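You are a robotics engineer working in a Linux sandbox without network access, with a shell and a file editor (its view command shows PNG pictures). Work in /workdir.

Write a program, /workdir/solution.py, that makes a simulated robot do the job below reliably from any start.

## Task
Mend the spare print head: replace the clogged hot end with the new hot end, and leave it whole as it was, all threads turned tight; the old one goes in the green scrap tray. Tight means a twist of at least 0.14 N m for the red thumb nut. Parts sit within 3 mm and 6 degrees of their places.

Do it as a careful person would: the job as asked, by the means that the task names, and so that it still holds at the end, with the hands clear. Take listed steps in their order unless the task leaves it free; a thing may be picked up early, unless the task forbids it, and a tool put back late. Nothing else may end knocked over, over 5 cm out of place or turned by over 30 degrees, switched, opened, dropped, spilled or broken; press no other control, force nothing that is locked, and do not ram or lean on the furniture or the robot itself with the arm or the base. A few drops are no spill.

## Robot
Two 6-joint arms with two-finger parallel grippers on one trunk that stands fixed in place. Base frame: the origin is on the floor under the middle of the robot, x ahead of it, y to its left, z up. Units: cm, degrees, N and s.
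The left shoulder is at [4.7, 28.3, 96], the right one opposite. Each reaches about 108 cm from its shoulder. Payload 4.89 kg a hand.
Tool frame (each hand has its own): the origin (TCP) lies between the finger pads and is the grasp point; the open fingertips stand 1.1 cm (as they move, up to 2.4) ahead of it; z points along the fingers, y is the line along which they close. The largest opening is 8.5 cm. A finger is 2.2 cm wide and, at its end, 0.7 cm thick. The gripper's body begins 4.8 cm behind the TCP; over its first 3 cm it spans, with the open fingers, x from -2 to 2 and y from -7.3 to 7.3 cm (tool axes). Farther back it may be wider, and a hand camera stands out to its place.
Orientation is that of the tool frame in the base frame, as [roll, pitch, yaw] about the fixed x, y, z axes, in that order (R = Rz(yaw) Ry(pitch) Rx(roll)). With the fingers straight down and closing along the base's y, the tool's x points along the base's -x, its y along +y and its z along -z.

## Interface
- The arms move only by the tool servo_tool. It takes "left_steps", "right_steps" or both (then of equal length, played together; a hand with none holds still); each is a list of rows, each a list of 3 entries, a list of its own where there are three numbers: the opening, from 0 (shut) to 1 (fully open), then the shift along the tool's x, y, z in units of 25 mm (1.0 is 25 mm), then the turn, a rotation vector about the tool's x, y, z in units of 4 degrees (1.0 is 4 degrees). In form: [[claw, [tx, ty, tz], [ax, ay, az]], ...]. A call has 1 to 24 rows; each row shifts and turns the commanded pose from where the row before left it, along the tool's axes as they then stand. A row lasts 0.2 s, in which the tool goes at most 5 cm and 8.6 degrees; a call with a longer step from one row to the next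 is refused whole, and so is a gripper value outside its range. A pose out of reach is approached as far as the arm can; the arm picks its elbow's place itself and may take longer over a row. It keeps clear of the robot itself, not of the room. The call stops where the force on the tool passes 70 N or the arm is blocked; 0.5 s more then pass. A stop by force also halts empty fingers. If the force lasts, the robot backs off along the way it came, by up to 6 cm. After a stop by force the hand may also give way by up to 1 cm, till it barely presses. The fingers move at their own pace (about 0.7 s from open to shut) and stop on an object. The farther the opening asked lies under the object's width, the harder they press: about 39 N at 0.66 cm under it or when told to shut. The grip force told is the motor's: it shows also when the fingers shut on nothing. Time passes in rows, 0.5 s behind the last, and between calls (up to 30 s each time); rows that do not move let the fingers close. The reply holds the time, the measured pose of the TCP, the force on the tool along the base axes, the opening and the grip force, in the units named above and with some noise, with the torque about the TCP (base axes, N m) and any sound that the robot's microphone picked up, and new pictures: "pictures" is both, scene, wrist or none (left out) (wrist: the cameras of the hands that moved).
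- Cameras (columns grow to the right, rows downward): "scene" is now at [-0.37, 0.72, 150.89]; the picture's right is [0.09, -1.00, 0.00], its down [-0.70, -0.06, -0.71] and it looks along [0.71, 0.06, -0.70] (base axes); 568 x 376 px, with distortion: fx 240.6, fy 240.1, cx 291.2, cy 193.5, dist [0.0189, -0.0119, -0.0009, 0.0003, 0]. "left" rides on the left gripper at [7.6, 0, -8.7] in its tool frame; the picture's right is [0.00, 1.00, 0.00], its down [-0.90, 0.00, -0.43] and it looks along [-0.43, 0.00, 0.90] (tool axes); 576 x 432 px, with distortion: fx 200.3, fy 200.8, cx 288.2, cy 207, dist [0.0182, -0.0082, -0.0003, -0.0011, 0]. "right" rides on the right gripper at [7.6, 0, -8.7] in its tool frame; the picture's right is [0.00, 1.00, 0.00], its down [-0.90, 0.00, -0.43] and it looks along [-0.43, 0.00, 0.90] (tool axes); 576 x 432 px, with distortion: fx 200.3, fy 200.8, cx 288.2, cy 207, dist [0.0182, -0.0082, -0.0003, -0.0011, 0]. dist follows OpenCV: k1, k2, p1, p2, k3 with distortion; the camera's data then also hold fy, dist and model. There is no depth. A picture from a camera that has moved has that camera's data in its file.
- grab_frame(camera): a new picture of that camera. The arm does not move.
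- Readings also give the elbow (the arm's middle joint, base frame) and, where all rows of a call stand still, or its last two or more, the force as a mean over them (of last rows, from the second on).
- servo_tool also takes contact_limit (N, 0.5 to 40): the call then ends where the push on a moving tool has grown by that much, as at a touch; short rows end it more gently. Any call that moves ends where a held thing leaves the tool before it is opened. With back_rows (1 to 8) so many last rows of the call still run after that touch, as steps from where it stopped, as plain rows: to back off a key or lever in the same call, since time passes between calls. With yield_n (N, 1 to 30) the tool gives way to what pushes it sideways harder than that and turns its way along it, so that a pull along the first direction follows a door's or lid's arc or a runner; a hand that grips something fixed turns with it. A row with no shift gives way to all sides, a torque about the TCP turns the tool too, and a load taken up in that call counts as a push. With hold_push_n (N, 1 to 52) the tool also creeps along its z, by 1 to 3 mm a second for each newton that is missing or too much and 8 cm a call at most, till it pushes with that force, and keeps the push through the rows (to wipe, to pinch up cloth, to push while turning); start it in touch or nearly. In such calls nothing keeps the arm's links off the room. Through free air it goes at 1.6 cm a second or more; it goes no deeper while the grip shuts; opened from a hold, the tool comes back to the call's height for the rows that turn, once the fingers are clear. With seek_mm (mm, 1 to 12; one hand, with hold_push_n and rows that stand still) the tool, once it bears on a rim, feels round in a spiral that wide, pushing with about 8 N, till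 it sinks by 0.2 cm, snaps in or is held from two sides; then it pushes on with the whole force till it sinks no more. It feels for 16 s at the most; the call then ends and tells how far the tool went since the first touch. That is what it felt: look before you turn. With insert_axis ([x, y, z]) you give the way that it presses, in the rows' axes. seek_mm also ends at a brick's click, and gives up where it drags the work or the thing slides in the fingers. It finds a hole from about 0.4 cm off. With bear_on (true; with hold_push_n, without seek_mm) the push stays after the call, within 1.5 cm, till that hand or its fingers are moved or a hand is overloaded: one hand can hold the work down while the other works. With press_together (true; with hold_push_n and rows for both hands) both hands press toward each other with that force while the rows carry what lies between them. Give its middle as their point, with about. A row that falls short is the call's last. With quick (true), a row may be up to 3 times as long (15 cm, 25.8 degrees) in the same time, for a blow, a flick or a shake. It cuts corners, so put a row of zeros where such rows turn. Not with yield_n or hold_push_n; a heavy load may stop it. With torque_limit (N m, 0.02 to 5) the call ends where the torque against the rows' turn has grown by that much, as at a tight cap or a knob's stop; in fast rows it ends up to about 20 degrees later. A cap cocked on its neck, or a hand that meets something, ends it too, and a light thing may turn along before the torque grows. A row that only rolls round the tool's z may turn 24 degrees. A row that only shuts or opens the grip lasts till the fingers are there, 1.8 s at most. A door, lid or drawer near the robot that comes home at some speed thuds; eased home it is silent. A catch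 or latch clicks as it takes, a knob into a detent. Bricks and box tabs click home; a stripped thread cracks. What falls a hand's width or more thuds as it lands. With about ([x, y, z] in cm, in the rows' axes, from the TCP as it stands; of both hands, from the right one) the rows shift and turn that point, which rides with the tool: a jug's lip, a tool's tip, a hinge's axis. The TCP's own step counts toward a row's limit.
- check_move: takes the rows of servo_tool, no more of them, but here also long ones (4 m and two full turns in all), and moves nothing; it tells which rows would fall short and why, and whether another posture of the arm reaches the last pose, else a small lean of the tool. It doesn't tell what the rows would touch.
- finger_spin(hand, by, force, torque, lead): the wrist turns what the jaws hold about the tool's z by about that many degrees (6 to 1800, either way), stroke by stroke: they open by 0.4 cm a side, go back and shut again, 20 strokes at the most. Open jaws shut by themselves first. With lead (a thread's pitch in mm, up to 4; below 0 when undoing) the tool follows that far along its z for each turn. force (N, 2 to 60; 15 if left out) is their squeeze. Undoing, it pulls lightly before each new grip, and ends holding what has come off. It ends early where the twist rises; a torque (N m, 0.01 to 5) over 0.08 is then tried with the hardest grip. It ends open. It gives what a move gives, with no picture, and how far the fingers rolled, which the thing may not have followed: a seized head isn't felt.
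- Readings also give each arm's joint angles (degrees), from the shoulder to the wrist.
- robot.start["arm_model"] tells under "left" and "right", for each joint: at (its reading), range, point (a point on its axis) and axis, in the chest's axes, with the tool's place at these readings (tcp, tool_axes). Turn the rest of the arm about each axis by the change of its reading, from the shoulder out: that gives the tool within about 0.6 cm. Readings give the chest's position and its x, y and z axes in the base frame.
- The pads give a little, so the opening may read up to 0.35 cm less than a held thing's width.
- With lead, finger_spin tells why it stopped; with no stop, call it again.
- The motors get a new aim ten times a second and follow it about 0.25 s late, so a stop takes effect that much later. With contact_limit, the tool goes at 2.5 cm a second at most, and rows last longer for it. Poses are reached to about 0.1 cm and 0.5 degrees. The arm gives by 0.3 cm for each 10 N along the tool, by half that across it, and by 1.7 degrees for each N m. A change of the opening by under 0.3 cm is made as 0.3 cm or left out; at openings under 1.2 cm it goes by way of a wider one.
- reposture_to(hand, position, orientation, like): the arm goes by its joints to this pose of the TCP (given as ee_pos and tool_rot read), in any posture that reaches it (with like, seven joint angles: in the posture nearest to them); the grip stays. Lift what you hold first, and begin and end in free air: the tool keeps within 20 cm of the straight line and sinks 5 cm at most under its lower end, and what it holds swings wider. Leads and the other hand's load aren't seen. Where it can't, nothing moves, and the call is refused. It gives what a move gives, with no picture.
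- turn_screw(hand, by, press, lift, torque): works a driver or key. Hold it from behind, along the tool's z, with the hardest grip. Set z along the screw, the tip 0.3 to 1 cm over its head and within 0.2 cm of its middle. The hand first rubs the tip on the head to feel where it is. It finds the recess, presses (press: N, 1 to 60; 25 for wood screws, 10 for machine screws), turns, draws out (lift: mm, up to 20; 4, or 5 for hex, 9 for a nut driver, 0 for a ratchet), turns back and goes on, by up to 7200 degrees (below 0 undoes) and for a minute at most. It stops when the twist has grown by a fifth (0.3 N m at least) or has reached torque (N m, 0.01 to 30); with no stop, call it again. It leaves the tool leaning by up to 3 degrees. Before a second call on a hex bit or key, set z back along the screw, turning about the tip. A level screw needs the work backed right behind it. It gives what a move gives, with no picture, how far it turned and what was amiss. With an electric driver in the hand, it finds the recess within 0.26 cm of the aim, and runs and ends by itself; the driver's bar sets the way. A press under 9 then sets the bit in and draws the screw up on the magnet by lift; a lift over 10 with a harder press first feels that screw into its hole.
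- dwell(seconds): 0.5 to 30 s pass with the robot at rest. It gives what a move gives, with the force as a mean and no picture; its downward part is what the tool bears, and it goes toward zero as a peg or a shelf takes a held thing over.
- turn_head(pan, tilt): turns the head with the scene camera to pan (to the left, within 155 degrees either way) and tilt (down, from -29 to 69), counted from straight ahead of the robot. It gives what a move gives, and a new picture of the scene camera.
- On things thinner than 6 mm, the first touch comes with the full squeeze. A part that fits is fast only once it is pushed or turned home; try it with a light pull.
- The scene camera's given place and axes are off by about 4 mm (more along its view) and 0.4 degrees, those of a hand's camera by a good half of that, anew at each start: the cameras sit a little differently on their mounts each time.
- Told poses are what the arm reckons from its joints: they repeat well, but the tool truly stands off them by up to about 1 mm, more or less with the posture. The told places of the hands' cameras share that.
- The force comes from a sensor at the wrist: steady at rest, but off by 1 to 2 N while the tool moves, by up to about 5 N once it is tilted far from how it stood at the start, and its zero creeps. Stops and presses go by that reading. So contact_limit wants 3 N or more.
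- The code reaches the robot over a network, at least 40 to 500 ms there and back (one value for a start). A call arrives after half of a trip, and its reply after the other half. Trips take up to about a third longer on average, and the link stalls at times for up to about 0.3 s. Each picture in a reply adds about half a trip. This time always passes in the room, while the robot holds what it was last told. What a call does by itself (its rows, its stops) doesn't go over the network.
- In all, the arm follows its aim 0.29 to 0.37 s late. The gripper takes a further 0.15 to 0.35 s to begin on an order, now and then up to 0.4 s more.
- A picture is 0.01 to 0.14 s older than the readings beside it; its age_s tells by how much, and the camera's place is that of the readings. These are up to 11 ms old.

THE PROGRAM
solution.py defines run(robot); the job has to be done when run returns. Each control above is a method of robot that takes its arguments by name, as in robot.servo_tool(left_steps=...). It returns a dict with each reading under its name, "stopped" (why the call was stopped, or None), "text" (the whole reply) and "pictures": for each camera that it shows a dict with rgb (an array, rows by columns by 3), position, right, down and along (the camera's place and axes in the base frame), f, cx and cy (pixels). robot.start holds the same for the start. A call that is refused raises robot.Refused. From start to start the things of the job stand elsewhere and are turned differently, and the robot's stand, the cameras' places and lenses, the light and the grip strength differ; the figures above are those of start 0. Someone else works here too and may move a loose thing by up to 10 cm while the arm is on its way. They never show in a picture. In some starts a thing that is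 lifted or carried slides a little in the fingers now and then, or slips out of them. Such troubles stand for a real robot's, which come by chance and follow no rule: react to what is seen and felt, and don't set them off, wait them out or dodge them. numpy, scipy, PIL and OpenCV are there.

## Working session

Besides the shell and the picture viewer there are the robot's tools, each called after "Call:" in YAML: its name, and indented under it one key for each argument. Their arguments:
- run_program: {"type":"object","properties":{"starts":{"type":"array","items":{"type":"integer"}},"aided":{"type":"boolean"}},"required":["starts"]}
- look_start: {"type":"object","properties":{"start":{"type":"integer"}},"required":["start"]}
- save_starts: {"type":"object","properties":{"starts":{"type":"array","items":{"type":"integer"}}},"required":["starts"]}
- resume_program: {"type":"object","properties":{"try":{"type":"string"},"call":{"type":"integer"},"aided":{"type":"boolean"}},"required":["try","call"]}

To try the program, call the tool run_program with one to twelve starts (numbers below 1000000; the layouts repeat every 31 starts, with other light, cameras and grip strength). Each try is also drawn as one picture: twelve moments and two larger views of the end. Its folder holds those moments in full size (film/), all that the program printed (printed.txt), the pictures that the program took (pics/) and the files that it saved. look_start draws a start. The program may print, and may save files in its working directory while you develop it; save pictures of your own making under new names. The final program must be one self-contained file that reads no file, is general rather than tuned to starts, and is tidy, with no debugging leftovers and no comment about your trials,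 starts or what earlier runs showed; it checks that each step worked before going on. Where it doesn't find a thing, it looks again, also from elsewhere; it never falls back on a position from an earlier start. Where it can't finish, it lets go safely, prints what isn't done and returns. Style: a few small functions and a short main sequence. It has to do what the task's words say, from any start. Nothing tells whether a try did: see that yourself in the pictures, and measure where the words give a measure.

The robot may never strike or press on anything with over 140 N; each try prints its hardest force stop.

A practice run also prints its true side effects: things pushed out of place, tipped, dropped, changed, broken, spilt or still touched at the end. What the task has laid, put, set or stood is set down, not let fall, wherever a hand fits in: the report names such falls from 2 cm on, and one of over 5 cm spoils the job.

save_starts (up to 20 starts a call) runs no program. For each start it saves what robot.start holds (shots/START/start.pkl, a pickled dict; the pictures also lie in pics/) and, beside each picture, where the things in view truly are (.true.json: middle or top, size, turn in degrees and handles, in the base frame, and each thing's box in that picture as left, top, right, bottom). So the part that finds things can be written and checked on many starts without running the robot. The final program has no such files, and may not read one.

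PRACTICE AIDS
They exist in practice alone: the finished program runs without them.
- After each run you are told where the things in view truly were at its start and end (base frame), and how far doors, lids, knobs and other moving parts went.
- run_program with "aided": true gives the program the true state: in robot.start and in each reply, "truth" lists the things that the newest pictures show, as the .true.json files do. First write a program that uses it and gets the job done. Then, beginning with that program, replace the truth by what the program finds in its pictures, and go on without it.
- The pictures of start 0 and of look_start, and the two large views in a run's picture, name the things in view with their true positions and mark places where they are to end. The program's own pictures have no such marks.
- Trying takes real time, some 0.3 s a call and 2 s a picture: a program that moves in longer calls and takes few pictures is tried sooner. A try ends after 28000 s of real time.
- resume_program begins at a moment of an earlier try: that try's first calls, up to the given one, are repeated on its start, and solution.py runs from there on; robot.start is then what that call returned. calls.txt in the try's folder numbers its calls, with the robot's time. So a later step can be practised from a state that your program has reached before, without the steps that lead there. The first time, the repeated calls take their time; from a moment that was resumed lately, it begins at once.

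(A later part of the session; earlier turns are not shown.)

```bash
cd /workdir && cat build.sh && ./build.sh final && wc -l solution.py && diff -r src dev/src_v053 && echo same; sed -n 1,330p solution.py
```

```text
#!/bin/bash
cd /workdir
if [ "$1" = final ]; then cat src/[a-f]_*.py | grep -v '#DBG$' > solution.py; else cat src/[a-f]_*.py dev/wrap.py > solution.py; fi
python -m py_compile solution.py && wc -l solution.py
1402 solution.py
1402 solution.py
same
"""Swap the hot end of the spare print head.

Lengths are in cm and angles in degrees. A part's pose is [x, y, z, yaw] in the base frame,
z being the level that it stands on.
"""
from dataclasses import dataclass, replace
from itertools import product

import cv2
import numpy as np
from scipy.optimize import least_squares
from scipy.spatial.transform import Rotation


class Trouble(Exception):
    """A step did not work out."""


# ---------------------------------------------------------------- geometry

def wrap(angle, period=360.0):
    return (angle + period / 2) % period - period / 2


def heading(vector):
    return np.degrees(np.arctan2(vector[1], vector[0]))


def unit(yaw):
    return np.array([np.cos(np.radians(yaw)), np.sin(np.radians(yaw)), 0.0])


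def turned(rotvec):
    return Rotation.from_rotvec(rotvec, degrees=True).as_matrix()


def placed(pose, points):
    """Points of a part, in the base frame."""
    return np.asarray(points, float) @ turned([0, 0, pose[3]]).T + pose[:3]


def at_height(point, z):
    return np.array([point[0], point[1], z])


def at_level(pose, z):
    return np.array([pose[0], pose[1], z, pose[3]])


def gap(a, b):
    return float(np.hypot(a[0] - b[0], a[1] - b[1]))


# ---------------------------------------------------------------- arm
# The hand's yaw points to its camera. It tilts in two ways: a lean points the fingers away from
# the shoulder, a pitch points them toward the camera's side, which keeps the pads upright.

OPEN = 8.5
FINGERTIP = 2.42        # how far the tips stand ahead of the TCP on a narrow grip
WRIST_LIMIT = 168.0
REACH_RESERVE, LEAST_RESERVE = 1.2, 0.5
MAX_LEAN = 40
GIVE = np.array([0.03, 0.03, 0.055])    # how far the hand yields to each newton
UP = np.array([0.0, 0.0, 1.0])


class Arm:
    """One arm, moved to absolute poses."""

    def __init__(self, robot, side):
        self.robot, self.side = robot, side
        self.sign = 1 if side == 'left' else -1
        self.base = np.array([6.0, 42.0 * self.sign, 96.0])
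        self.mount = np.zeros(6)
        self.load = None
        self.read(robot.start)
        camera = View(robot.start['pictures'][side])
        self.tcp_from_camera = (self.pos - camera.told_place) @ camera.told_axes
        self.opening, self.idle_force = min(self.width, OPEN), self.force
        self.aim, self.aim_rot, self.lean, self.pitch = self.pos, self.rot, 0.0, 0.0

    def read(self, reply):
        self.reply = reply
        self.pos = np.array(reply[self.side + '_ee_pos'], float)
        self.rot = Rotation.from_euler('xyz', reply[self.side + '_tool_rot'], degrees=True).as_matrix()
        self.width, self.force = reply[self.side + '_width'], np.array(reply[self.side + '_force'])

    @property
    def yaw(self):
        return heading(self.aim_rot[:, 0] + np.cross(UP, self.aim_rot[:, 1]))

    @property
    def load_pose(self):
        return np.r_[self.pos + self.rot @ self.load.held.origin, self.yaw - self.load.turn]

    def load_depth(self, rot):
        """How far the load reaches below the TCP with the hand turned like this."""
        return -(self.load.held.points(self.load.part.corners) @ rot[2]).min()

    def azimuth(self, points):
        """Direction of the arm's plane with the wrist over these points."""
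        x, y, _ = np.moveaxis(points[..., :3] - self.base, -1, 0)
        return np.degrees(np.arctan2(y, x) + self.sign * np.arcsin(13.4 / np.maximum(np.hypot(x, y), 20)))

    def wrist(self, points, yaw):
        """Angle of the last joint; it grows as the tool turns clockwise."""
        return wrap(self.azimuth(points) + 180 - yaw)

    def yaw_at(self, point, wrist):
        return self.azimuth(point) + 180 - wrist

    def allowed(self, point, yaw):
        return self.yaw_at(point, np.clip(self.wrist(point, yaw), -WRIST_LIMIT, WRIST_LIMIT))

    def handier(self, point, yaw):
        return min((yaw, yaw + 180), key=lambda choice: abs(self.wrist(point, choice)))

    def rotation(self, point, yaw, lean=0.0, pitch=0.0):
        slant = pitch * unit(yaw) + (lean * unit(self.azimuth(point)) if lean else 0)
        return turned(np.cross(slant, UP)) @ turned([0, 0, yaw]) @ np.diag([1.0, -1.0, -1.0])

    def reserve(self, points, fingers=-UP):
        """How much farther the arm could stretch with the TCP at these points."""
        wrist = points - 24.2 * fingers
        plane = np.radians(self.azimuth(wrist))
        x, y, z = np.moveaxis(wrist - self.base, -1, 0)
        lean = np.arctan2(np.cos(plane) * fingers[0] + np.sin(plane) * fingers[1], -fingers[2])
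        return 81.7 - np.hypot(np.cos(plane) * x + np.sin(plane) * y - 10 * np.cos(lean), z - 10 * np.sin(lean))

    def aim_at(self, point, height, yaw=0.0, pitch=0.0, reserve=REACH_RESERVE):
        """The TCP and the least lean with which the fingers point at a point from this much higher."""
        for lean in range(MAX_LEAN + 1):
            fingers = self.rotation(point, yaw, lean, pitch)[:, 2]
            tcp = point[:3] + height * fingers / fingers[2]
            if self.reserve(tcp, fingers) >= reserve:
                break
        return tcp, lean

    def row(self, shift=(0, 0, 0), turn=(0, 0, 0)):
        return [self.opening / OPEN, [float(v) / 2.5 for v in shift], [float(v) / 4 for v in turn]]

    def play(self, rows, **options):
        """Run rows and keep track of the commanded pose. True if the robot stopped early."""
        for first in range(0, len(rows), 24):
            batch = rows[first:first + 24]
            try:
                self.read(self.robot.servo_tool(**{self.side + '_steps': batch}, **options))
            except self.robot.Refused as refusal:
                raise Trouble('a move was refused: %s' % refusal)
            for _, shift, turn in batch:
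                self.aim = self.aim + self.aim_rot @ shift * 2.5
                self.aim_rot = self.aim_rot @ turned(np.multiply(turn, 4))
            if self.reply['stopped'] or np.linalg.norm(self.aim - self.pos) > 0.6:
                self.aim, self.aim_rot = self.pos, self.rot
            self.check_load()
            if self.reply['stopped']:
                return True
        return False

    def check_load(self):
        item = self.load
        if item and (self.width < 0.8 or 'left the tool' in str(self.reply['stopped'])):
            item.place, self.load = self.load_pose, None
            raise Trouble('the %s slipped out of the fingers' % item.part.name)

    def rows_to(self, point, yaw, step):
        """Rows that go straight to the point; the wrist rolls first unless that would tip a load."""
        roll = self.wrist(point, yaw) - self.wrist(self.aim, self.yaw)
        tips_load = self.load and self.aim_rot[2, 2] > -0.999 and abs(roll) < 160
        rolls = int(np.ceil(abs(roll) / 23.5)) if abs(roll) > 8 and not tips_load else 0
        rows = [self.row(turn=(0, 0, roll / rolls)) for _ in range(rolls)]
        rot = self.aim_rot @ turned([0, 0, roll if rolls else 0])
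        turn = Rotation.from_matrix(rot.T @ self.rotation(point, yaw, self.lean, self.pitch)).as_rotvec(degrees=True)
        shift = point - self.aim
        count = max(int(np.ceil(np.linalg.norm(shift) / step)), int(np.ceil(np.linalg.norm(turn) / 8)), 1)
        for _ in range(count):
            rows.append(self.row(rot.T @ shift / count, turn / count))
            rot = rot @ turned(turn / count)
        return rows

    def move(self, rows, **options):
        """Run rows, and take what the tool then stands off its aim into account for the next move."""
        stopped = self.play(rows, **options)
        lag = Rotation.from_matrix(self.aim_rot.T @ self.rot).as_rotvec(degrees=True)
        self.aim = self.pos if np.linalg.norm(self.aim - self.pos) > 0.15 else (self.aim + self.pos) / 2
        self.aim_rot = self.aim_rot @ turned(lag / 2)
        return stopped

    def go(self, point, yaw=None, lean=0.0, pitch=0.0, step=3.5):
        """Move through free air; without a yaw the hand keeps its orientation."""
        if yaw is not None:
            self.lean, self.pitch = lean, pitch
        if self.move(self.rows_to(point, self.yaw if yaw is None else yaw, step)):
            raise Trouble('the %s arm was stopped: %s' % (self.side, self.reply['stopped']))

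    def edge_to(self, point, yaw, lean):
        """Move slowly where something tall may stand in the way, and rise from whatever is touched."""
        self.lean, self.pitch = lean, 0.0
        if self.move(self.rows_to(point, yaw, 3.5), contact_limit=8.0, torque_limit=0.5):
            self.play([self.row(2.0 * self.aim_rot[2])] * 3)

    def feel(self, point, step=0.12, limit=3.5):
        """Move gently. True if something was touched on the way."""
        return self.move(self.rows_to(point, self.yaw, step), contact_limit=limit)

    def press(self, rows, force, **options):
        """Run rows while pushing down, then ease off. Tells why the robot stopped early, if it did."""
        if self.pitch:
            options['insert_axis'] = (-self.aim_rot[2]).tolist()
        self.play(rows, hold_push_n=force, **options)
        reason = self.reply['stopped']
        self.aim, self.aim_rot = self.pos - GIVE * self.force, self.rot
        self.go(self.pos)
        return reason

    def fingers(self, opening):
        self.opening = opening
        self.play([self.row()])
        return self.width

    def view(self):
        """Take a picture. Its camera also tells where the hand has come to rest."""
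        view = View(self.robot.grab_frame(camera=self.side)['pictures'][self.side], self.mount, self.width)
        self.pos = view.told_place + view.told_axes @ self.tcp_from_camera
        return view

# ---------------------------------------------------------------- pictures

WOOD = np.array([1.05, 1.01, 0.94])
SPOT = cv2.getStructuringElement(cv2.MORPH_ELLIPSE, (5, 5))


def ramp(value, zero, one):
    return np.clip((value - zero) / (one - zero), 0, 1)


def local_mean(image, sigma):
    return cv2.GaussianBlur(image, (0, 0), sigma)


def balanced(rgb):
    """The picture without the colour cast of its camera and light: pale things get the tint of pale wood."""
    pixels = rgb[:len(rgb) // 2].reshape(-1, 3)
    pale = pixels[(pixels.min(1) > 0.6 * pixels.max(1)) & (pixels.max(1) > 50) & (pixels.max(1) < 250)]
    tints = np.vstack([pale / pale.mean(1, keepdims=True), [WOOD] * 1000])
    return np.float32(rgb * (WOOD / np.median(tints, 0)))


def channels(rgb):
    """Maps of what each pixel looks like, little affected by the light."""
    rgb = balanced(rgb)
    r, g, b = cv2.split(rgb / (rgb.sum(2, keepdims=True) + 12))
    grey, peak = rgb.mean(2), rgb.max(2)
    shade = peak / np.percentile(peak[:len(peak) // 2], 80)
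    closed, opened = (cv2.morphologyEx(grey, way, SPOT) for way in (cv2.MORPH_CLOSE, cv2.MORPH_OPEN))
    return {
        'grey': grey,
        'brass': g - b,
        'blueness': ramp((rgb[..., 2] - rgb[..., :2].mean(2)) / (rgb[..., 2] + 100), 0.08, 0.28),
        'red': ramp(r - g, 0.11, 0.2) * ramp(g - b, 0.15, 0.09),
        'yellow': ramp(g - b, 0.07, 0.13) * ramp(r - g, -0.08, -0.02) * ramp(r - 2 * g + b, 0.0, -0.04),
        'green': ramp(g - np.maximum(r, b), 0.08, 0.16),
        'blue': ramp(b - r, 0.09, 0.19) * ramp(g - r, -0.01, 0.04),
        'brown': ramp(r - b, 0.05, 0.11) * ramp(abs(r - g - 0.08), 0.11, 0.06) * ramp(local_mean(shade, 1.5), 0.6, 0.45),
        'dark': ramp(shade, 0.5, 0.3),
        'ribbed': ramp(cv2.morphologyEx((closed - opened) / (closed + 25), cv2.MORPH_OPEN, SPOT), 0.05, 0.18),
    }


class View:
    """A picture with its camera; mount corrects the camera's told place and axes."""

    def __init__(self, picture, mount=np.zeros(6), finger_gap=None):
        u, _, vt = np.linalg.svd(np.array([picture['right'], picture['down'], picture['along']]).T)
        self.told_axes, self.told_place = u @ vt, np.array(picture['position'], float)
        self.focal = np.array([picture['f'], picture.get('fy', picture['f'])])
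        self.centre = np.array([picture['cx'], picture['cy']])
        self.dist = picture.get('dist', [0] * 5)
        self.mount = mount
        self.rgb = picture['rgb']
        self.maps = channels(self.rgb)
        rows, columns = np.indices(self.rgb.shape[:2])
        across, down = (columns - self.centre[0]) / self.focal[0], (rows - self.centre[1]) / self.focal[1]
        clear = np.ones(rows.shape, bool)
        if finger_gap is not None:
            clear = (down < 0.06) | ((abs(across) < finger_gap / 28) & (down < 0.55))
        self.maps['clear'] = clear.astype(np.float32)

    @property
    def place(self):
        return self.told_place + self.told_axes @ self.mount[:3]

    def pixels(self, points):
        local = (np.asarray(points, float) - self.place) @ self.told_axes @ turned(self.mount[3:])
        depth = np.maximum(local[..., 2], 1e-3)
        x, y = np.clip(local[..., 0] / depth, -1.9, 1.9), np.clip(local[..., 1] / depth, -1.9, 1.9)
        k1, k2, p1, p2, k3 = self.dist
        r2 = x * x + y * y
        bulge = 1 + r2 * (k1 + r2 * (k2 + r2 * k3))
        bent = [x * bulge + 2 * p1 * x * y + p2 * (r2 + 2 * x * x), y * bulge + 2 * p2 * x * y + p1 * (r2 + 2 * y * y)]
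        return np.stack(bent, -1) * self.focal + self.centre

    def sample(self, image, points):
        """An image's values at a grid of points in space; zero outside the picture."""
        return cv2.remap(image, self.pixels(points).astype(np.float32), None, cv2.INTER_LINEAR)

    def shows(self, points):
        return self.sample(self.maps['clear'], np.reshape(points, (1, -1, 3))).min() > 0.99

    def hide(self, corners):
        cv2.fillConvexPoly(self.maps['clear'], cv2.convexHull(np.int32(self.pixels(corners))), 0)


def grid(half, cell):
    """A level square of points about the origin."""
    steps = np.arange(-round(half / cell), round(half / cell) + 1) * cell
    x, y = np.meshgrid(steps, steps)
    return np.stack([x, y, np.zeros_like(x)], -1)


def box(x0, x1, half_width):
    return lambda x, y: (x > x0) & (x < x1) & (abs(y) < half_width)


def disc(radius, centre=0.0):
    return lambda x, y: np.hypot(x - centre, y) < radius


def between(inner, outer):
    return lambda x, y: outer(x, y) & ~inner(x, y)
```

```bash
cd /workdir && sed -n 330,720p solution.py
```

```text
    return lambda x, y: outer(x, y) & ~inner(x, y)


def covered(shape, pose, field):
    """Which points of a field a shape covers at this pose."""
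    local = (field - pose[:3]) @ turned([0, 0, pose[3]])
    return shape(local[..., 0], local[..., 1])


def cuboid(xs, ys, zs):
    return np.array([[x, y, z] for x in xs for y in ys for z in zs], float)


def prism(radius, zs):
    return np.array([radius * unit(yaw) + UP * z for yaw in range(18, 360, 36) for z in zs])


def drawing(view, solids, field):
    """What a picture, laid on a level field, would show of some (paint, corners) solids."""
    image = np.zeros((3 * len(field), 3 * len(field), len(solids[0][0])), np.uint8)
    cell = (field[0, 1, 0] - field[0, 0, 0]) / 3
    for paint, corners in sorted(solids, key=lambda solid: -np.linalg.norm(solid[1].mean(0) - view.place)):
        rays = corners - view.place
        flat = view.place + rays * (field[0, 0, 2] - view.place[2]) / rays[:, 2:] - field[0, 0]
        outline = cv2.convexHull(np.int32((flat[:, :2] / cell + 1) * 16))
        cv2.fillConvexPoly(image, outline, [255 * share for share in paint], shift=4)
    return cv2.resize(image, field.shape[:2], interpolation=cv2.INTER_AREA) / np.float32(255)


CELL = 0.04


def best_match(view, channel, pattern, near, reach, sharpen=lambda patch: patch):
    """How well a picture matches a square pattern on near's level, and where."""
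    patch = view.sample(view.maps[channel], grid(reach + len(pattern) // 2 * CELL, CELL) + near)
    match = cv2.matchTemplate(sharpen(patch), sharpen(pattern), cv2.TM_CCOEFF_NORMED)
    offsets = grid(len(match) // 2 * CELL, CELL)
    peak = offsets[np.unravel_index(match.argmax(), match.shape)]
    weight = np.maximum(match - match.max() + 0.08, 0) * (np.linalg.norm(offsets - peak, axis=-1) < 0.2)
    point = near + (offsets * weight[..., None]).sum((0, 1)) / weight.sum()
    return match.max() if np.abs(peak).max() < reach - 0.1 else 0.0, point


def ring_finder(size, threshold, *looks):
    """Makes a function that finds the middle of a level ring close to a point.

    Each of the ring's looks is (channel, inner radius, outer radius, value around it).
    """
    def find_ring(view, near, reach):
        radius = np.linalg.norm(grid(size, CELL), axis=-1)
        blur = 0.9 * np.linalg.norm(near - view.place) / view.focal[0] / CELL
        matches = []
        for channel, inner, outer, around in looks:
            pattern = np.float32(np.select([radius < inner, radius < outer], [0, 1], around))
            matches.append(best_match(view, channel, local_mean(pattern, blur), near, reach))
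        score, point = max(matches, key=lambda match: match[0])
        return point if score > threshold and view.shows(point + grid(0.3, 0.3)) else None
    return find_ring


def fit_rings(finder, model, least):
    """Makes a function that corrects a part's pose from the rings at these points of it."""
    def refine(view, pose, reach):
        pairs = [(mark, finder(view, placed(pose, mark), reach)) for mark in model]
        pairs = [pair for pair in pairs if pair[1] is not None]
        while len(pairs) >= least:
            marks, seen = np.array(pairs).transpose(1, 0, 2)
            ideal, real = ((points - points.mean(0)) @ [1, 1j, 0] for points in (placed(pose, marks), seen))
            ratio = np.vdot(ideal, real) / np.vdot(ideal, ideal) if len(pairs) > 1 else 1.0
            size = np.clip(abs(ratio), 0.94, 1.06) if len(pairs) > 2 else 1.0      # the distance may be a little off
            errors = abs(real - ideal * size * ratio / abs(ratio))
            if errors.max() < (0.22 if len(pairs) != 3 else 0.12):
                fit = pose + [0, 0, 0, np.angle(ratio, deg=True)]
                return np.r_[fit[:3] + (seen - placed(fit, marks)).mean(0), fit[3]]
            pairs.pop(errors.argmax())
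        return None
    return refine


def fit_blue_block(view, pose, reach):
    """Correct the new hot end's place from the outline of its blue block."""
    corners = placed(pose, BLOCK)
    middle = corners.mean(0)
    pattern = drawing(view, [((1,), corners)], grid(2.32, CELL) + middle)
    score, point = best_match(view, 'blueness', local_mean(pattern, 1.3), middle, reach,
                              lambda image: local_mean(image, 0.8) - local_mean(image, 6.0))
    return np.r_[pose[:3] + point - middle, pose[3]] if score > 0.35 else None


def candidates(view, part, near, reach, cell, margin=0.0):
    """Poses within reach of a point where the picture looks like the part, the likeliest first."""
    field = grid(reach + part.radius, cell) + near[:3]
    layers = [view.sample(view.maps[colour.split()[-1]] * view.maps['clear'], field + [0, 0, height])
              for colour, height, _ in part.patches]
    yaws = np.arange(0, part.period, 5 if reach < 20 else 10)
    scores = []
    for yaw in yaws:
        score = 1.0
        for layer, (colour, _, shape) in zip(layers, part.patches):
            kernel = np.float32(covered(shape, [0, 0, 0, yaw], grid(part.radius, cell)))
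            share = np.clip(cv2.filter2D(layer, -1, kernel / kernel.sum()), 0, 1)
            score = score * ((1 - share) ** 2 if colour.startswith('no ') else share)
        scores.append(score ** (1 / len(layers)))
    best, best_yaw = np.max(scores, 0), yaws[np.argmax(scores, 0)]
    best[np.linalg.norm(field - near[:3], axis=-1) > reach] = 0
    found = []
    while best.max() > part.threshold + margin and len(found) < 4:
        index = np.unravel_index(best.argmax(), best.shape)
        yaw = near[3] + wrap(best_yaw[index] - near[3], part.period)
        found.append((best.max() - part.homing * gap(field[index], near), np.r_[field[index], yaw]))
        best[np.linalg.norm(field - field[index], axis=-1) < part.radius * 0.7] = 0
    return [pose for _, pose in sorted(found, key=lambda entry: -entry[0])]


@dataclass
class Lie:
    """Where a loose part is and how it is turned, in all three axes."""
    origin: np.ndarray
    axes: np.ndarray

    @property
    def pose(self):
        return np.r_[self.origin, heading(self.axes[:, 0])]

    @property
    def toppled(self):
        return self.axes[2, 2] < 0.7

    def points(self, local):
        return self.origin + np.asarray(local) @ self.axes.T


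FACES = [turned(turn) for turn in ([0, 0, 0], [90, 0, 0], [180, 0, 0], [0, 90, 0])]


def patch_in_space(views, part, near):
    """The middle of the space that shows the part's main colour in all pictures."""
    space = np.vstack([grid(part.radius * 0.75, 0.25) + near[:3] + UP * z for z in np.arange(0, 8.5, 0.25)])
    hull = np.prod([view.sample(view.maps[part.colours[0]] * view.maps['clear'], space) for view in views], 0)
    return (space * hull[..., None]).sum((0, 1)) / hull.sum() if hull.sum() > 15 else None


def fit_lie(views, part, near):
    """Fit a part's solids to its colours in pictures from several sides; None if they do not match."""
    spot = patch_in_space(views[1:], part, near)
    if spot is None:
        return None
    anchor = np.average([corners.mean(0) for _, corners in part.solids], 0,
                        [paint[0] * np.ptp(corners, axis=0).prod() for paint, corners in part.solids])
    field = grid(part.radius, part.radius / 26) + spot
    clear = np.array([view.sample(view.maps['clear'], field)[..., None] for view in views])
    seen = clear * [np.dstack([view.sample(view.maps[colour], field) for colour in part.colours]) for view in views]
    trust = [0.35 if colour == 'ribbed' else 1.0 for colour in part.colours]

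    def lie_of(values):
        axes = turned(25 * values[3:])
        return Lie(spot + values[:3] - axes @ anchor, axes)

    def drawn(values):
        lie = lie_of(values)
        solids = [(paint, lie.points(corners)) for paint, corners in part.solids]
        return clear * [np.atleast_3d(drawing(view, solids, field)) for view in views]

    def misfit(values):
        sunk = max(near[2] - lie_of(values).points(part.corners)[:, 2].min(), 0)
        return np.r_[local_mean(np.vstack((drawn(values) - seen) * trust), 1.0).ravel(), 10 * sunk]

    def settle(values, steps):
        for step in steps:
            slopes = np.array([misfit(values + nudge) - misfit(values - nudge) for nudge in step * np.eye(6)]) / (2 * step)
            values = values - np.linalg.solve(slopes @ slopes.T + np.eye(6), slopes @ misfit(values))
        return values

    def cost(values):
        return np.sum(misfit(values) ** 2)

    fits = []
    for face in FACES:
        turns = Rotation.from_matrix([turned([0, 0, yaw]) @ face for yaw in range(0, 360, 24)]).as_rotvec(degrees=True)
        rough = [settle(values, (0.4, 0.3)) for values in sorted(np.insert(turns / 25, [0] * 3, 0, 1), key=cost)[:6]]
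        fits += [settle(values, (0.3, 0.2, 0.2, 0.15, 0.1, 0.1)) for values in sorted(rough, key=cost)[:2]]
    best = min(fits, key=cost)
    image = drawn(best)
    close = np.array([cv2.dilate(layers.max(2), np.ones((7, 7)))[..., None] for layers in image])
    overlap = (np.minimum(image, seen) * close).sum((0, 1, 2)) / ((np.maximum(image, seen) * close).sum((0, 1, 2)) + 1)
    lie = lie_of(best)
    hover = lie.points(part.corners)[:, 2].min() - near[2]
    lie.origin[2] -= hover if hover < 0.35 else 0
    if part.two_sided and lie.axes[2, 2] < 0:
        lie = Lie(lie.points(UP * part.height), lie.axes * [1, -1, -1])
    return lie if all(overlap > part.overlaps) else None


def bare_bench(view, head, field):
    """Which points of a level field the picture shows, and which of them are bare bench."""
    rgb = view.sample(local_mean(np.float32(view.rgb), 1.0), field)
    seen = view.sample(view.maps['clear'], field) > 0.99
    around = seen & covered(between(box(-9.5, 6.2, 6.2), box(-13.5, 10.2, 10.2)), head, field)
    tint = rgb / (rgb.sum(2, keepdims=True) + 12)
    light = np.log(rgb.sum(2) + 12)
    tone = light + 7 * (tint[..., 0] - tint[..., 2])     # the wood is lighter and warmer than the floor
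    usual = np.percentile(tone[around], 65)
    coloured = np.abs(tint - np.median(tint[around & (abs(tone - usual) < 0.1)], 0)).max(2) > 0.05
    steps = cv2.morphologyEx(np.dstack([tone / 0.15, light / 0.19]), cv2.MORPH_GRADIENT, np.ones((3, 3)))
    plain = seen & ~coloured & (steps.max(2) < 1) & (tone > usual - 0.45)
    count, labels = cv2.connectedComponents(cv2.erode(np.uint8(plain), np.ones((2, 2))), connectivity=4)
    votes = np.bincount(labels[around & (labels > 0) & (tone > usual - 0.15)], minlength=count)
    return seen, np.isin(labels, np.flatnonzero(votes > 0.1 * votes.sum()))



# ---------------------------------------------------------------- the parts
# The head's frame lies midway between its studs, with x toward the nozzle.

@dataclass
class Part:
    name: str
    patches: list           # (colour, height, shape); 'no ...' where a colour must be absent
    threshold: float        # least score of those patches
    radius: float           # they lie within this square
    period: float = 5.0     # they look the same after this turn
    refine: object = None   # corrects a rough pose from a close picture
    homing: float = 0.0     # how much a candidate loses for each cm from its last place


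@dataclass
class LoosePart(Part):
    colours: tuple = ()
    overlaps: tuple = ()    # how well each of them has to match its shape
    solids: list = None     # (its share of each colour, corners)
    two_sided: bool = False     # it is the same upside down
    holds: list = None      # (point, axis, width) by which it can be picked up however it lies
    rolling_holds: list = None  # those about which it can be rolled upright
    roll: float = 56.0      # the hand's pitch at the end of that roll
    alike: float = 360.0    # it looks the same after this turn about its own axis,
    spins: tuple = (0,)     # and after these it can be gripped in the same way
    grip_yaws: tuple = (0,)     # of the hand that puts it on the head
    tips: float = 0.0       # height of the fingertips over its foot in that grip
    width: float = 0.0      # between the fingers
    opening: float = OPEN   # clears it and its neighbours on the head
    room: object = None     # the bench that it covers, with the fingers round it
    entry: float = 0.0      # how far over its seat it meets the studs or the cradle's rim

    @property
    def corners(self):
        return np.vstack([corners for _, corners in self.solids])

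    @property
    def height(self):
        return self.corners[:, 2].max()


SCREWS = cuboid((3.5, -6.8), (3.6, -3.6), (1.8,))
CRADLE = cuboid((-1.65, 1.65), (-1.65, 1.65), (1.6, 2.15))
MOTOR = cuboid((-8.3, -4.1), (-2.1, 2.1), (1.7, 5.0))
HEAD_SOLIDS = [cuboid((-8.5, 5.2), (-5.2, 5.2), (0, 1.7)), CRADLE, MOTOR,
               prism(0.3, (0, 6.0)) + [0, 3.6, 0], prism(0.3, (0, 6.0)) - [0, 3.6, 0]]
TRAY_WALLS = ([cuboid((5.6 * side, 6 * side), (-5, 5), (0, 2.2)) for side in (1, -1)]
              + [cuboid((-6, 6), (4.6 * side, 5 * side), (0, 2.2)) for side in (1, -1)])
HEAT_SINK = cuboid((-1.3, 1.3), (-1.2, 1.2), (0, 2.2))
BLOCK = cuboid((1.73, 2.79), (-0.96, 0.96), (0.39, 1.81))
COLLAR = cuboid((-2.5, -1.3), (-0.6, 0.6), (0.5, 1.7))
X, Y, Z = np.eye(3)
ACROSS_NUT = [((0, 0, 1.4), unit(yaw), 2.2) for yaw in range(0, 180, 30)]

find_screw = ring_finder(0.72, 0.87, ('grey', 0.16, 0.47, 0))
find_hole = ring_finder(0.6, 0.55, ('grey', 0.3, 9.0, 1))
find_bore = ring_finder(0.64, 0.55, ('brass', 0.2, 0.43, 0), ('grey', 0.25, 0.43, 0.5))
follow_head = fit_rings(find_screw, SCREWS, 2)

HEAD = Part('print head', [
    ('dark', 1.6, box(2.6, 5.0, 5.0)),
    ('dark', 1.6, between(box(-9, -2.5, 2.5), box(-8.3, -2.6, 5.0))),
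    ('no dark', 1.6, between(box(-8.7, 5.4, 5.4), box(-9.7, 6.4, 6.4))),
    ('no dark', 5.0, box(-7.9, -4.5, 1.7))],
    0.72, 12.0, 360, fit_rings(find_screw, SCREWS, 3))
WHOLE_HEAD = replace(HEAD, patches=HEAD.patches + [('yellow', 3.4, box(-2.1, 2.1, 4.7))], threshold=0.45)
TRAY = Part('scrap tray', [
    ('green', 1.5, box(-6, 6, 5)),
    ('no green', 1.5, between(box(-6.5, 6.5, 5.5), box(-8, 8, 7)))],
    0.75, 10.6, 180)
SHROUD = LoosePart(
    'fan shroud', [('yellow', 2.5, disc(5.0)), ('no yellow', 2.5, between(disc(6.0), disc(7.0)))], 0.4, 7.5,
    refine=fit_rings(find_hole, [np.array([0, 3.6, 3.0])], 1), homing=0.01,
    colours=('yellow',), overlaps=(0.55,),
    solids=[((1,), cuboid((-2.1, 2.1), (2.7, 4.7), (0, 3))), ((1,), cuboid((-2.1, 2.1), (-2.7, -4.7), (0, 3))),
            ((1,), cuboid((-2.1, 2.1), (-2.7, 2.7), (2.6, 3))), ((0,), cuboid((-2, 2), (-2, 2), (3, 4)))],
    holds=[((0, 0, 2.9), X, 4.2), ((0, 3.7, 1.4), X, 4.2), ((0, -3.7, 1.4), X, 4.2),
           ((0.8, 0, 3.3), Z, 1.4), ((-0.8, 0, 3.3), Z, 1.4), ((0, 3.5, 1.5), Z, 3.0), ((0, -3.5, 1.5), Z, 3.0)],
    rolling_holds=[((x, y, 0.7), Y, 2.0) for x in (1, -1) for y in (3.7, -3.7)],
    alike=180.0, grip_yaws=(90, 270), tips=2.96, width=4.0, opening=5.2, room=box(-3.6, 3.6, 4.7), entry=4.4)
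NUT = LoosePart(
    'thumb nut', [('red', 1.5, disc(1.1)), ('no red', 1.5, between(disc(2.0), disc(2.8)))], 0.6, 3.0,
    refine=fit_rings(find_bore, [np.array([0, 0, 2.2])], 1), homing=0.02,
    colours=('red',), overlaps=(0.66,),
    solids=[((1,), prism(1.15, (0.6, 2.2))), ((1,), prism(0.7, (0, 0.6))),
            ((0,), prism(0.43, (2.2,))), ((0,), prism(0.43, (0,)))],
    holds=ACROSS_NUT + [((0, 0, 1.1), Z, 2.2)], rolling_holds=ACROSS_NUT,
    alike=1.0, spins=(0, 36, -36, 72, -72, 108, -108, 144, -144, 180),
    grip_yaws=(90, 270), tips=0.4, width=2.17, opening=3.0, room=box(-2.6, 2.6, 1.4), entry=0.8)
NEW_END = LoosePart(
    'new hot end', [('blue', 1.5, disc(0.75)), ('no blue', 1.5, between(disc(1.7), disc(2.6)))], 0.65, 5.2,
    refine=fit_blue_block, homing=0.01, colours=('blue', 'ribbed'), overlaps=(0.58, 0.14),
    solids=[((1, 0), BLOCK), ((0, 1), HEAT_SINK)], two_sided=True,
    holds=[((x, 0, 1.1), axis, 2.4) for x in (0, 1.6, -1.6) for axis in (Y, Z)],
    rolling_holds=[((0.6, 0, 1.1), X, 6.2)], roll=40.0,
    tips=0.55, width=2.42, opening=3.2, room=box(-3.7, 3.7, 2.7), entry=0.25)
OLD_END = replace(
    NEW_END, name='clogged hot end', threshold=0.6, refine=None, homing=0.02,
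    colours=('brown', 'ribbed'), overlaps=(0.4, 0.2),
    patches=[('brown', 1.5, disc(1.2)), ('no brown', 1.5, between(disc(3.8), disc(5.0)))],
    solids=[((1, 0), BLOCK), ((1, 1), HEAT_SINK), ((1, 0), COLLAR)], rolling_holds=[])


@dataclass(eq=False)
class Item:
    """A part that is moved: its seat in the head's frame, and its pose when it is off the head."""
    part: LoosePart
    seat: tuple
    place: object = None
    turn: float = 0.0       # while it is held: the hand's yaw less its own,
    pitch: float = 0.0      # the hand's pitch that keeps it level,
    held: Lie = None        # and how it lies in the tool's frame
    failed: tuple = ()      # the holds that were tried in vain since it was last moved


# ---------------------------------------------------------------- looking

BENCH_LEVEL = 80.0      # nominal; the true level is felt on the head
TRAVEL = 10.6           # heights over the bench: of the empty hand on its way,
CARRY = 7.3             # of a carried part's foot,
CLOSE, WIDE = 11.5, 26.0    # and of the hand for close and wide pictures


class Work:
    """The arms and what is known about the bench."""

    def __init__(self, robot):
        self.robot = robot
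        self.arms = self.right, self.left = Arm(robot, 'right'), Arm(robot, 'left')
        self.main = self.arm = self.right       # the one that works on the head, and the one in use
        self.head = None
        self.tray = None
        self.nuts = [Item(NUT, (0, 3.6, 5.2)), Item(NUT, (0, -3.6, 5.2))]
        self.shroud = Item(SHROUD, (0, 0, 1.6))
        self.old_end, self.new_end = Item(OLD_END, (0, 0, 1.9)), Item(NEW_END, (0, 0, 1.9))
        self.items = self.nuts + [self.shroud, self.old_end, self.new_end]

    @property
    def level(self):
        return BENCH_LEVEL if self.head is None else self.head[2]

    def seat(self, item):
        return np.r_[placed(self.head, item.seat), self.head[3]]

    def pose(self, item):
        return self.seat(item) if item.place is None else item.place


def look(work, point, yaw, height, ahead=3.0):
    """Take a picture of a point of the bench from above."""
    arm = work.arm
    yaw = arm.allowed(point, yaw)
    tcp, lean = arm.aim_at(at_height(point, work.level) - unit(yaw) * ahead, height)
    arm.opening = arm.opening if arm.load else OPEN
    exposed = any(gap(end, work.head) > 18 and end[2] < work.level + 18 for end in (arm.aim, tcp))
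    (arm.edge_to if exposed and not arm.load else arm.go)(tcp, yaw, lean)
    view = arm.view()
    if arm.load:
        corners = arm.load.held.points(arm.load.part.corners)
        view.hide(arm.pos + (1.3 * corners - 0.3 * corners.mean(0)) @ arm.rot.T)
    return view


def sweep(arm, point, wrists):
    """The yaws for some wrist angles, or for their opposites if those begin nearer."""
    return arm.yaw_at(point, np.multiply(wrists, 1 if arm.wrist(arm.aim, arm.yaw) > 0 else -1))


def wide_views(work, point):
    return (look(work, point, yaw, WIDE) for yaw in sweep(work.arm, point, [140, 60, -60, -140]))


def guesses(work, part, last):
    """Where to look for a part: where it was last, then wherever wide pictures of the bench suggest."""
    if last is not None:
        yield last
    tried, near = [], at_level(work.head if last is None else last, work.level)
    for offset in ([0, 0, 0], [-12, 14, 0], [0, -20, 0]):
        for margin, view in product((0.17, -0.03), wide_views(work, work.head[:3] + offset)):
            for guess in candidates(view, part, near, 40 if last is None else 30, part.radius / 18, margin):
```

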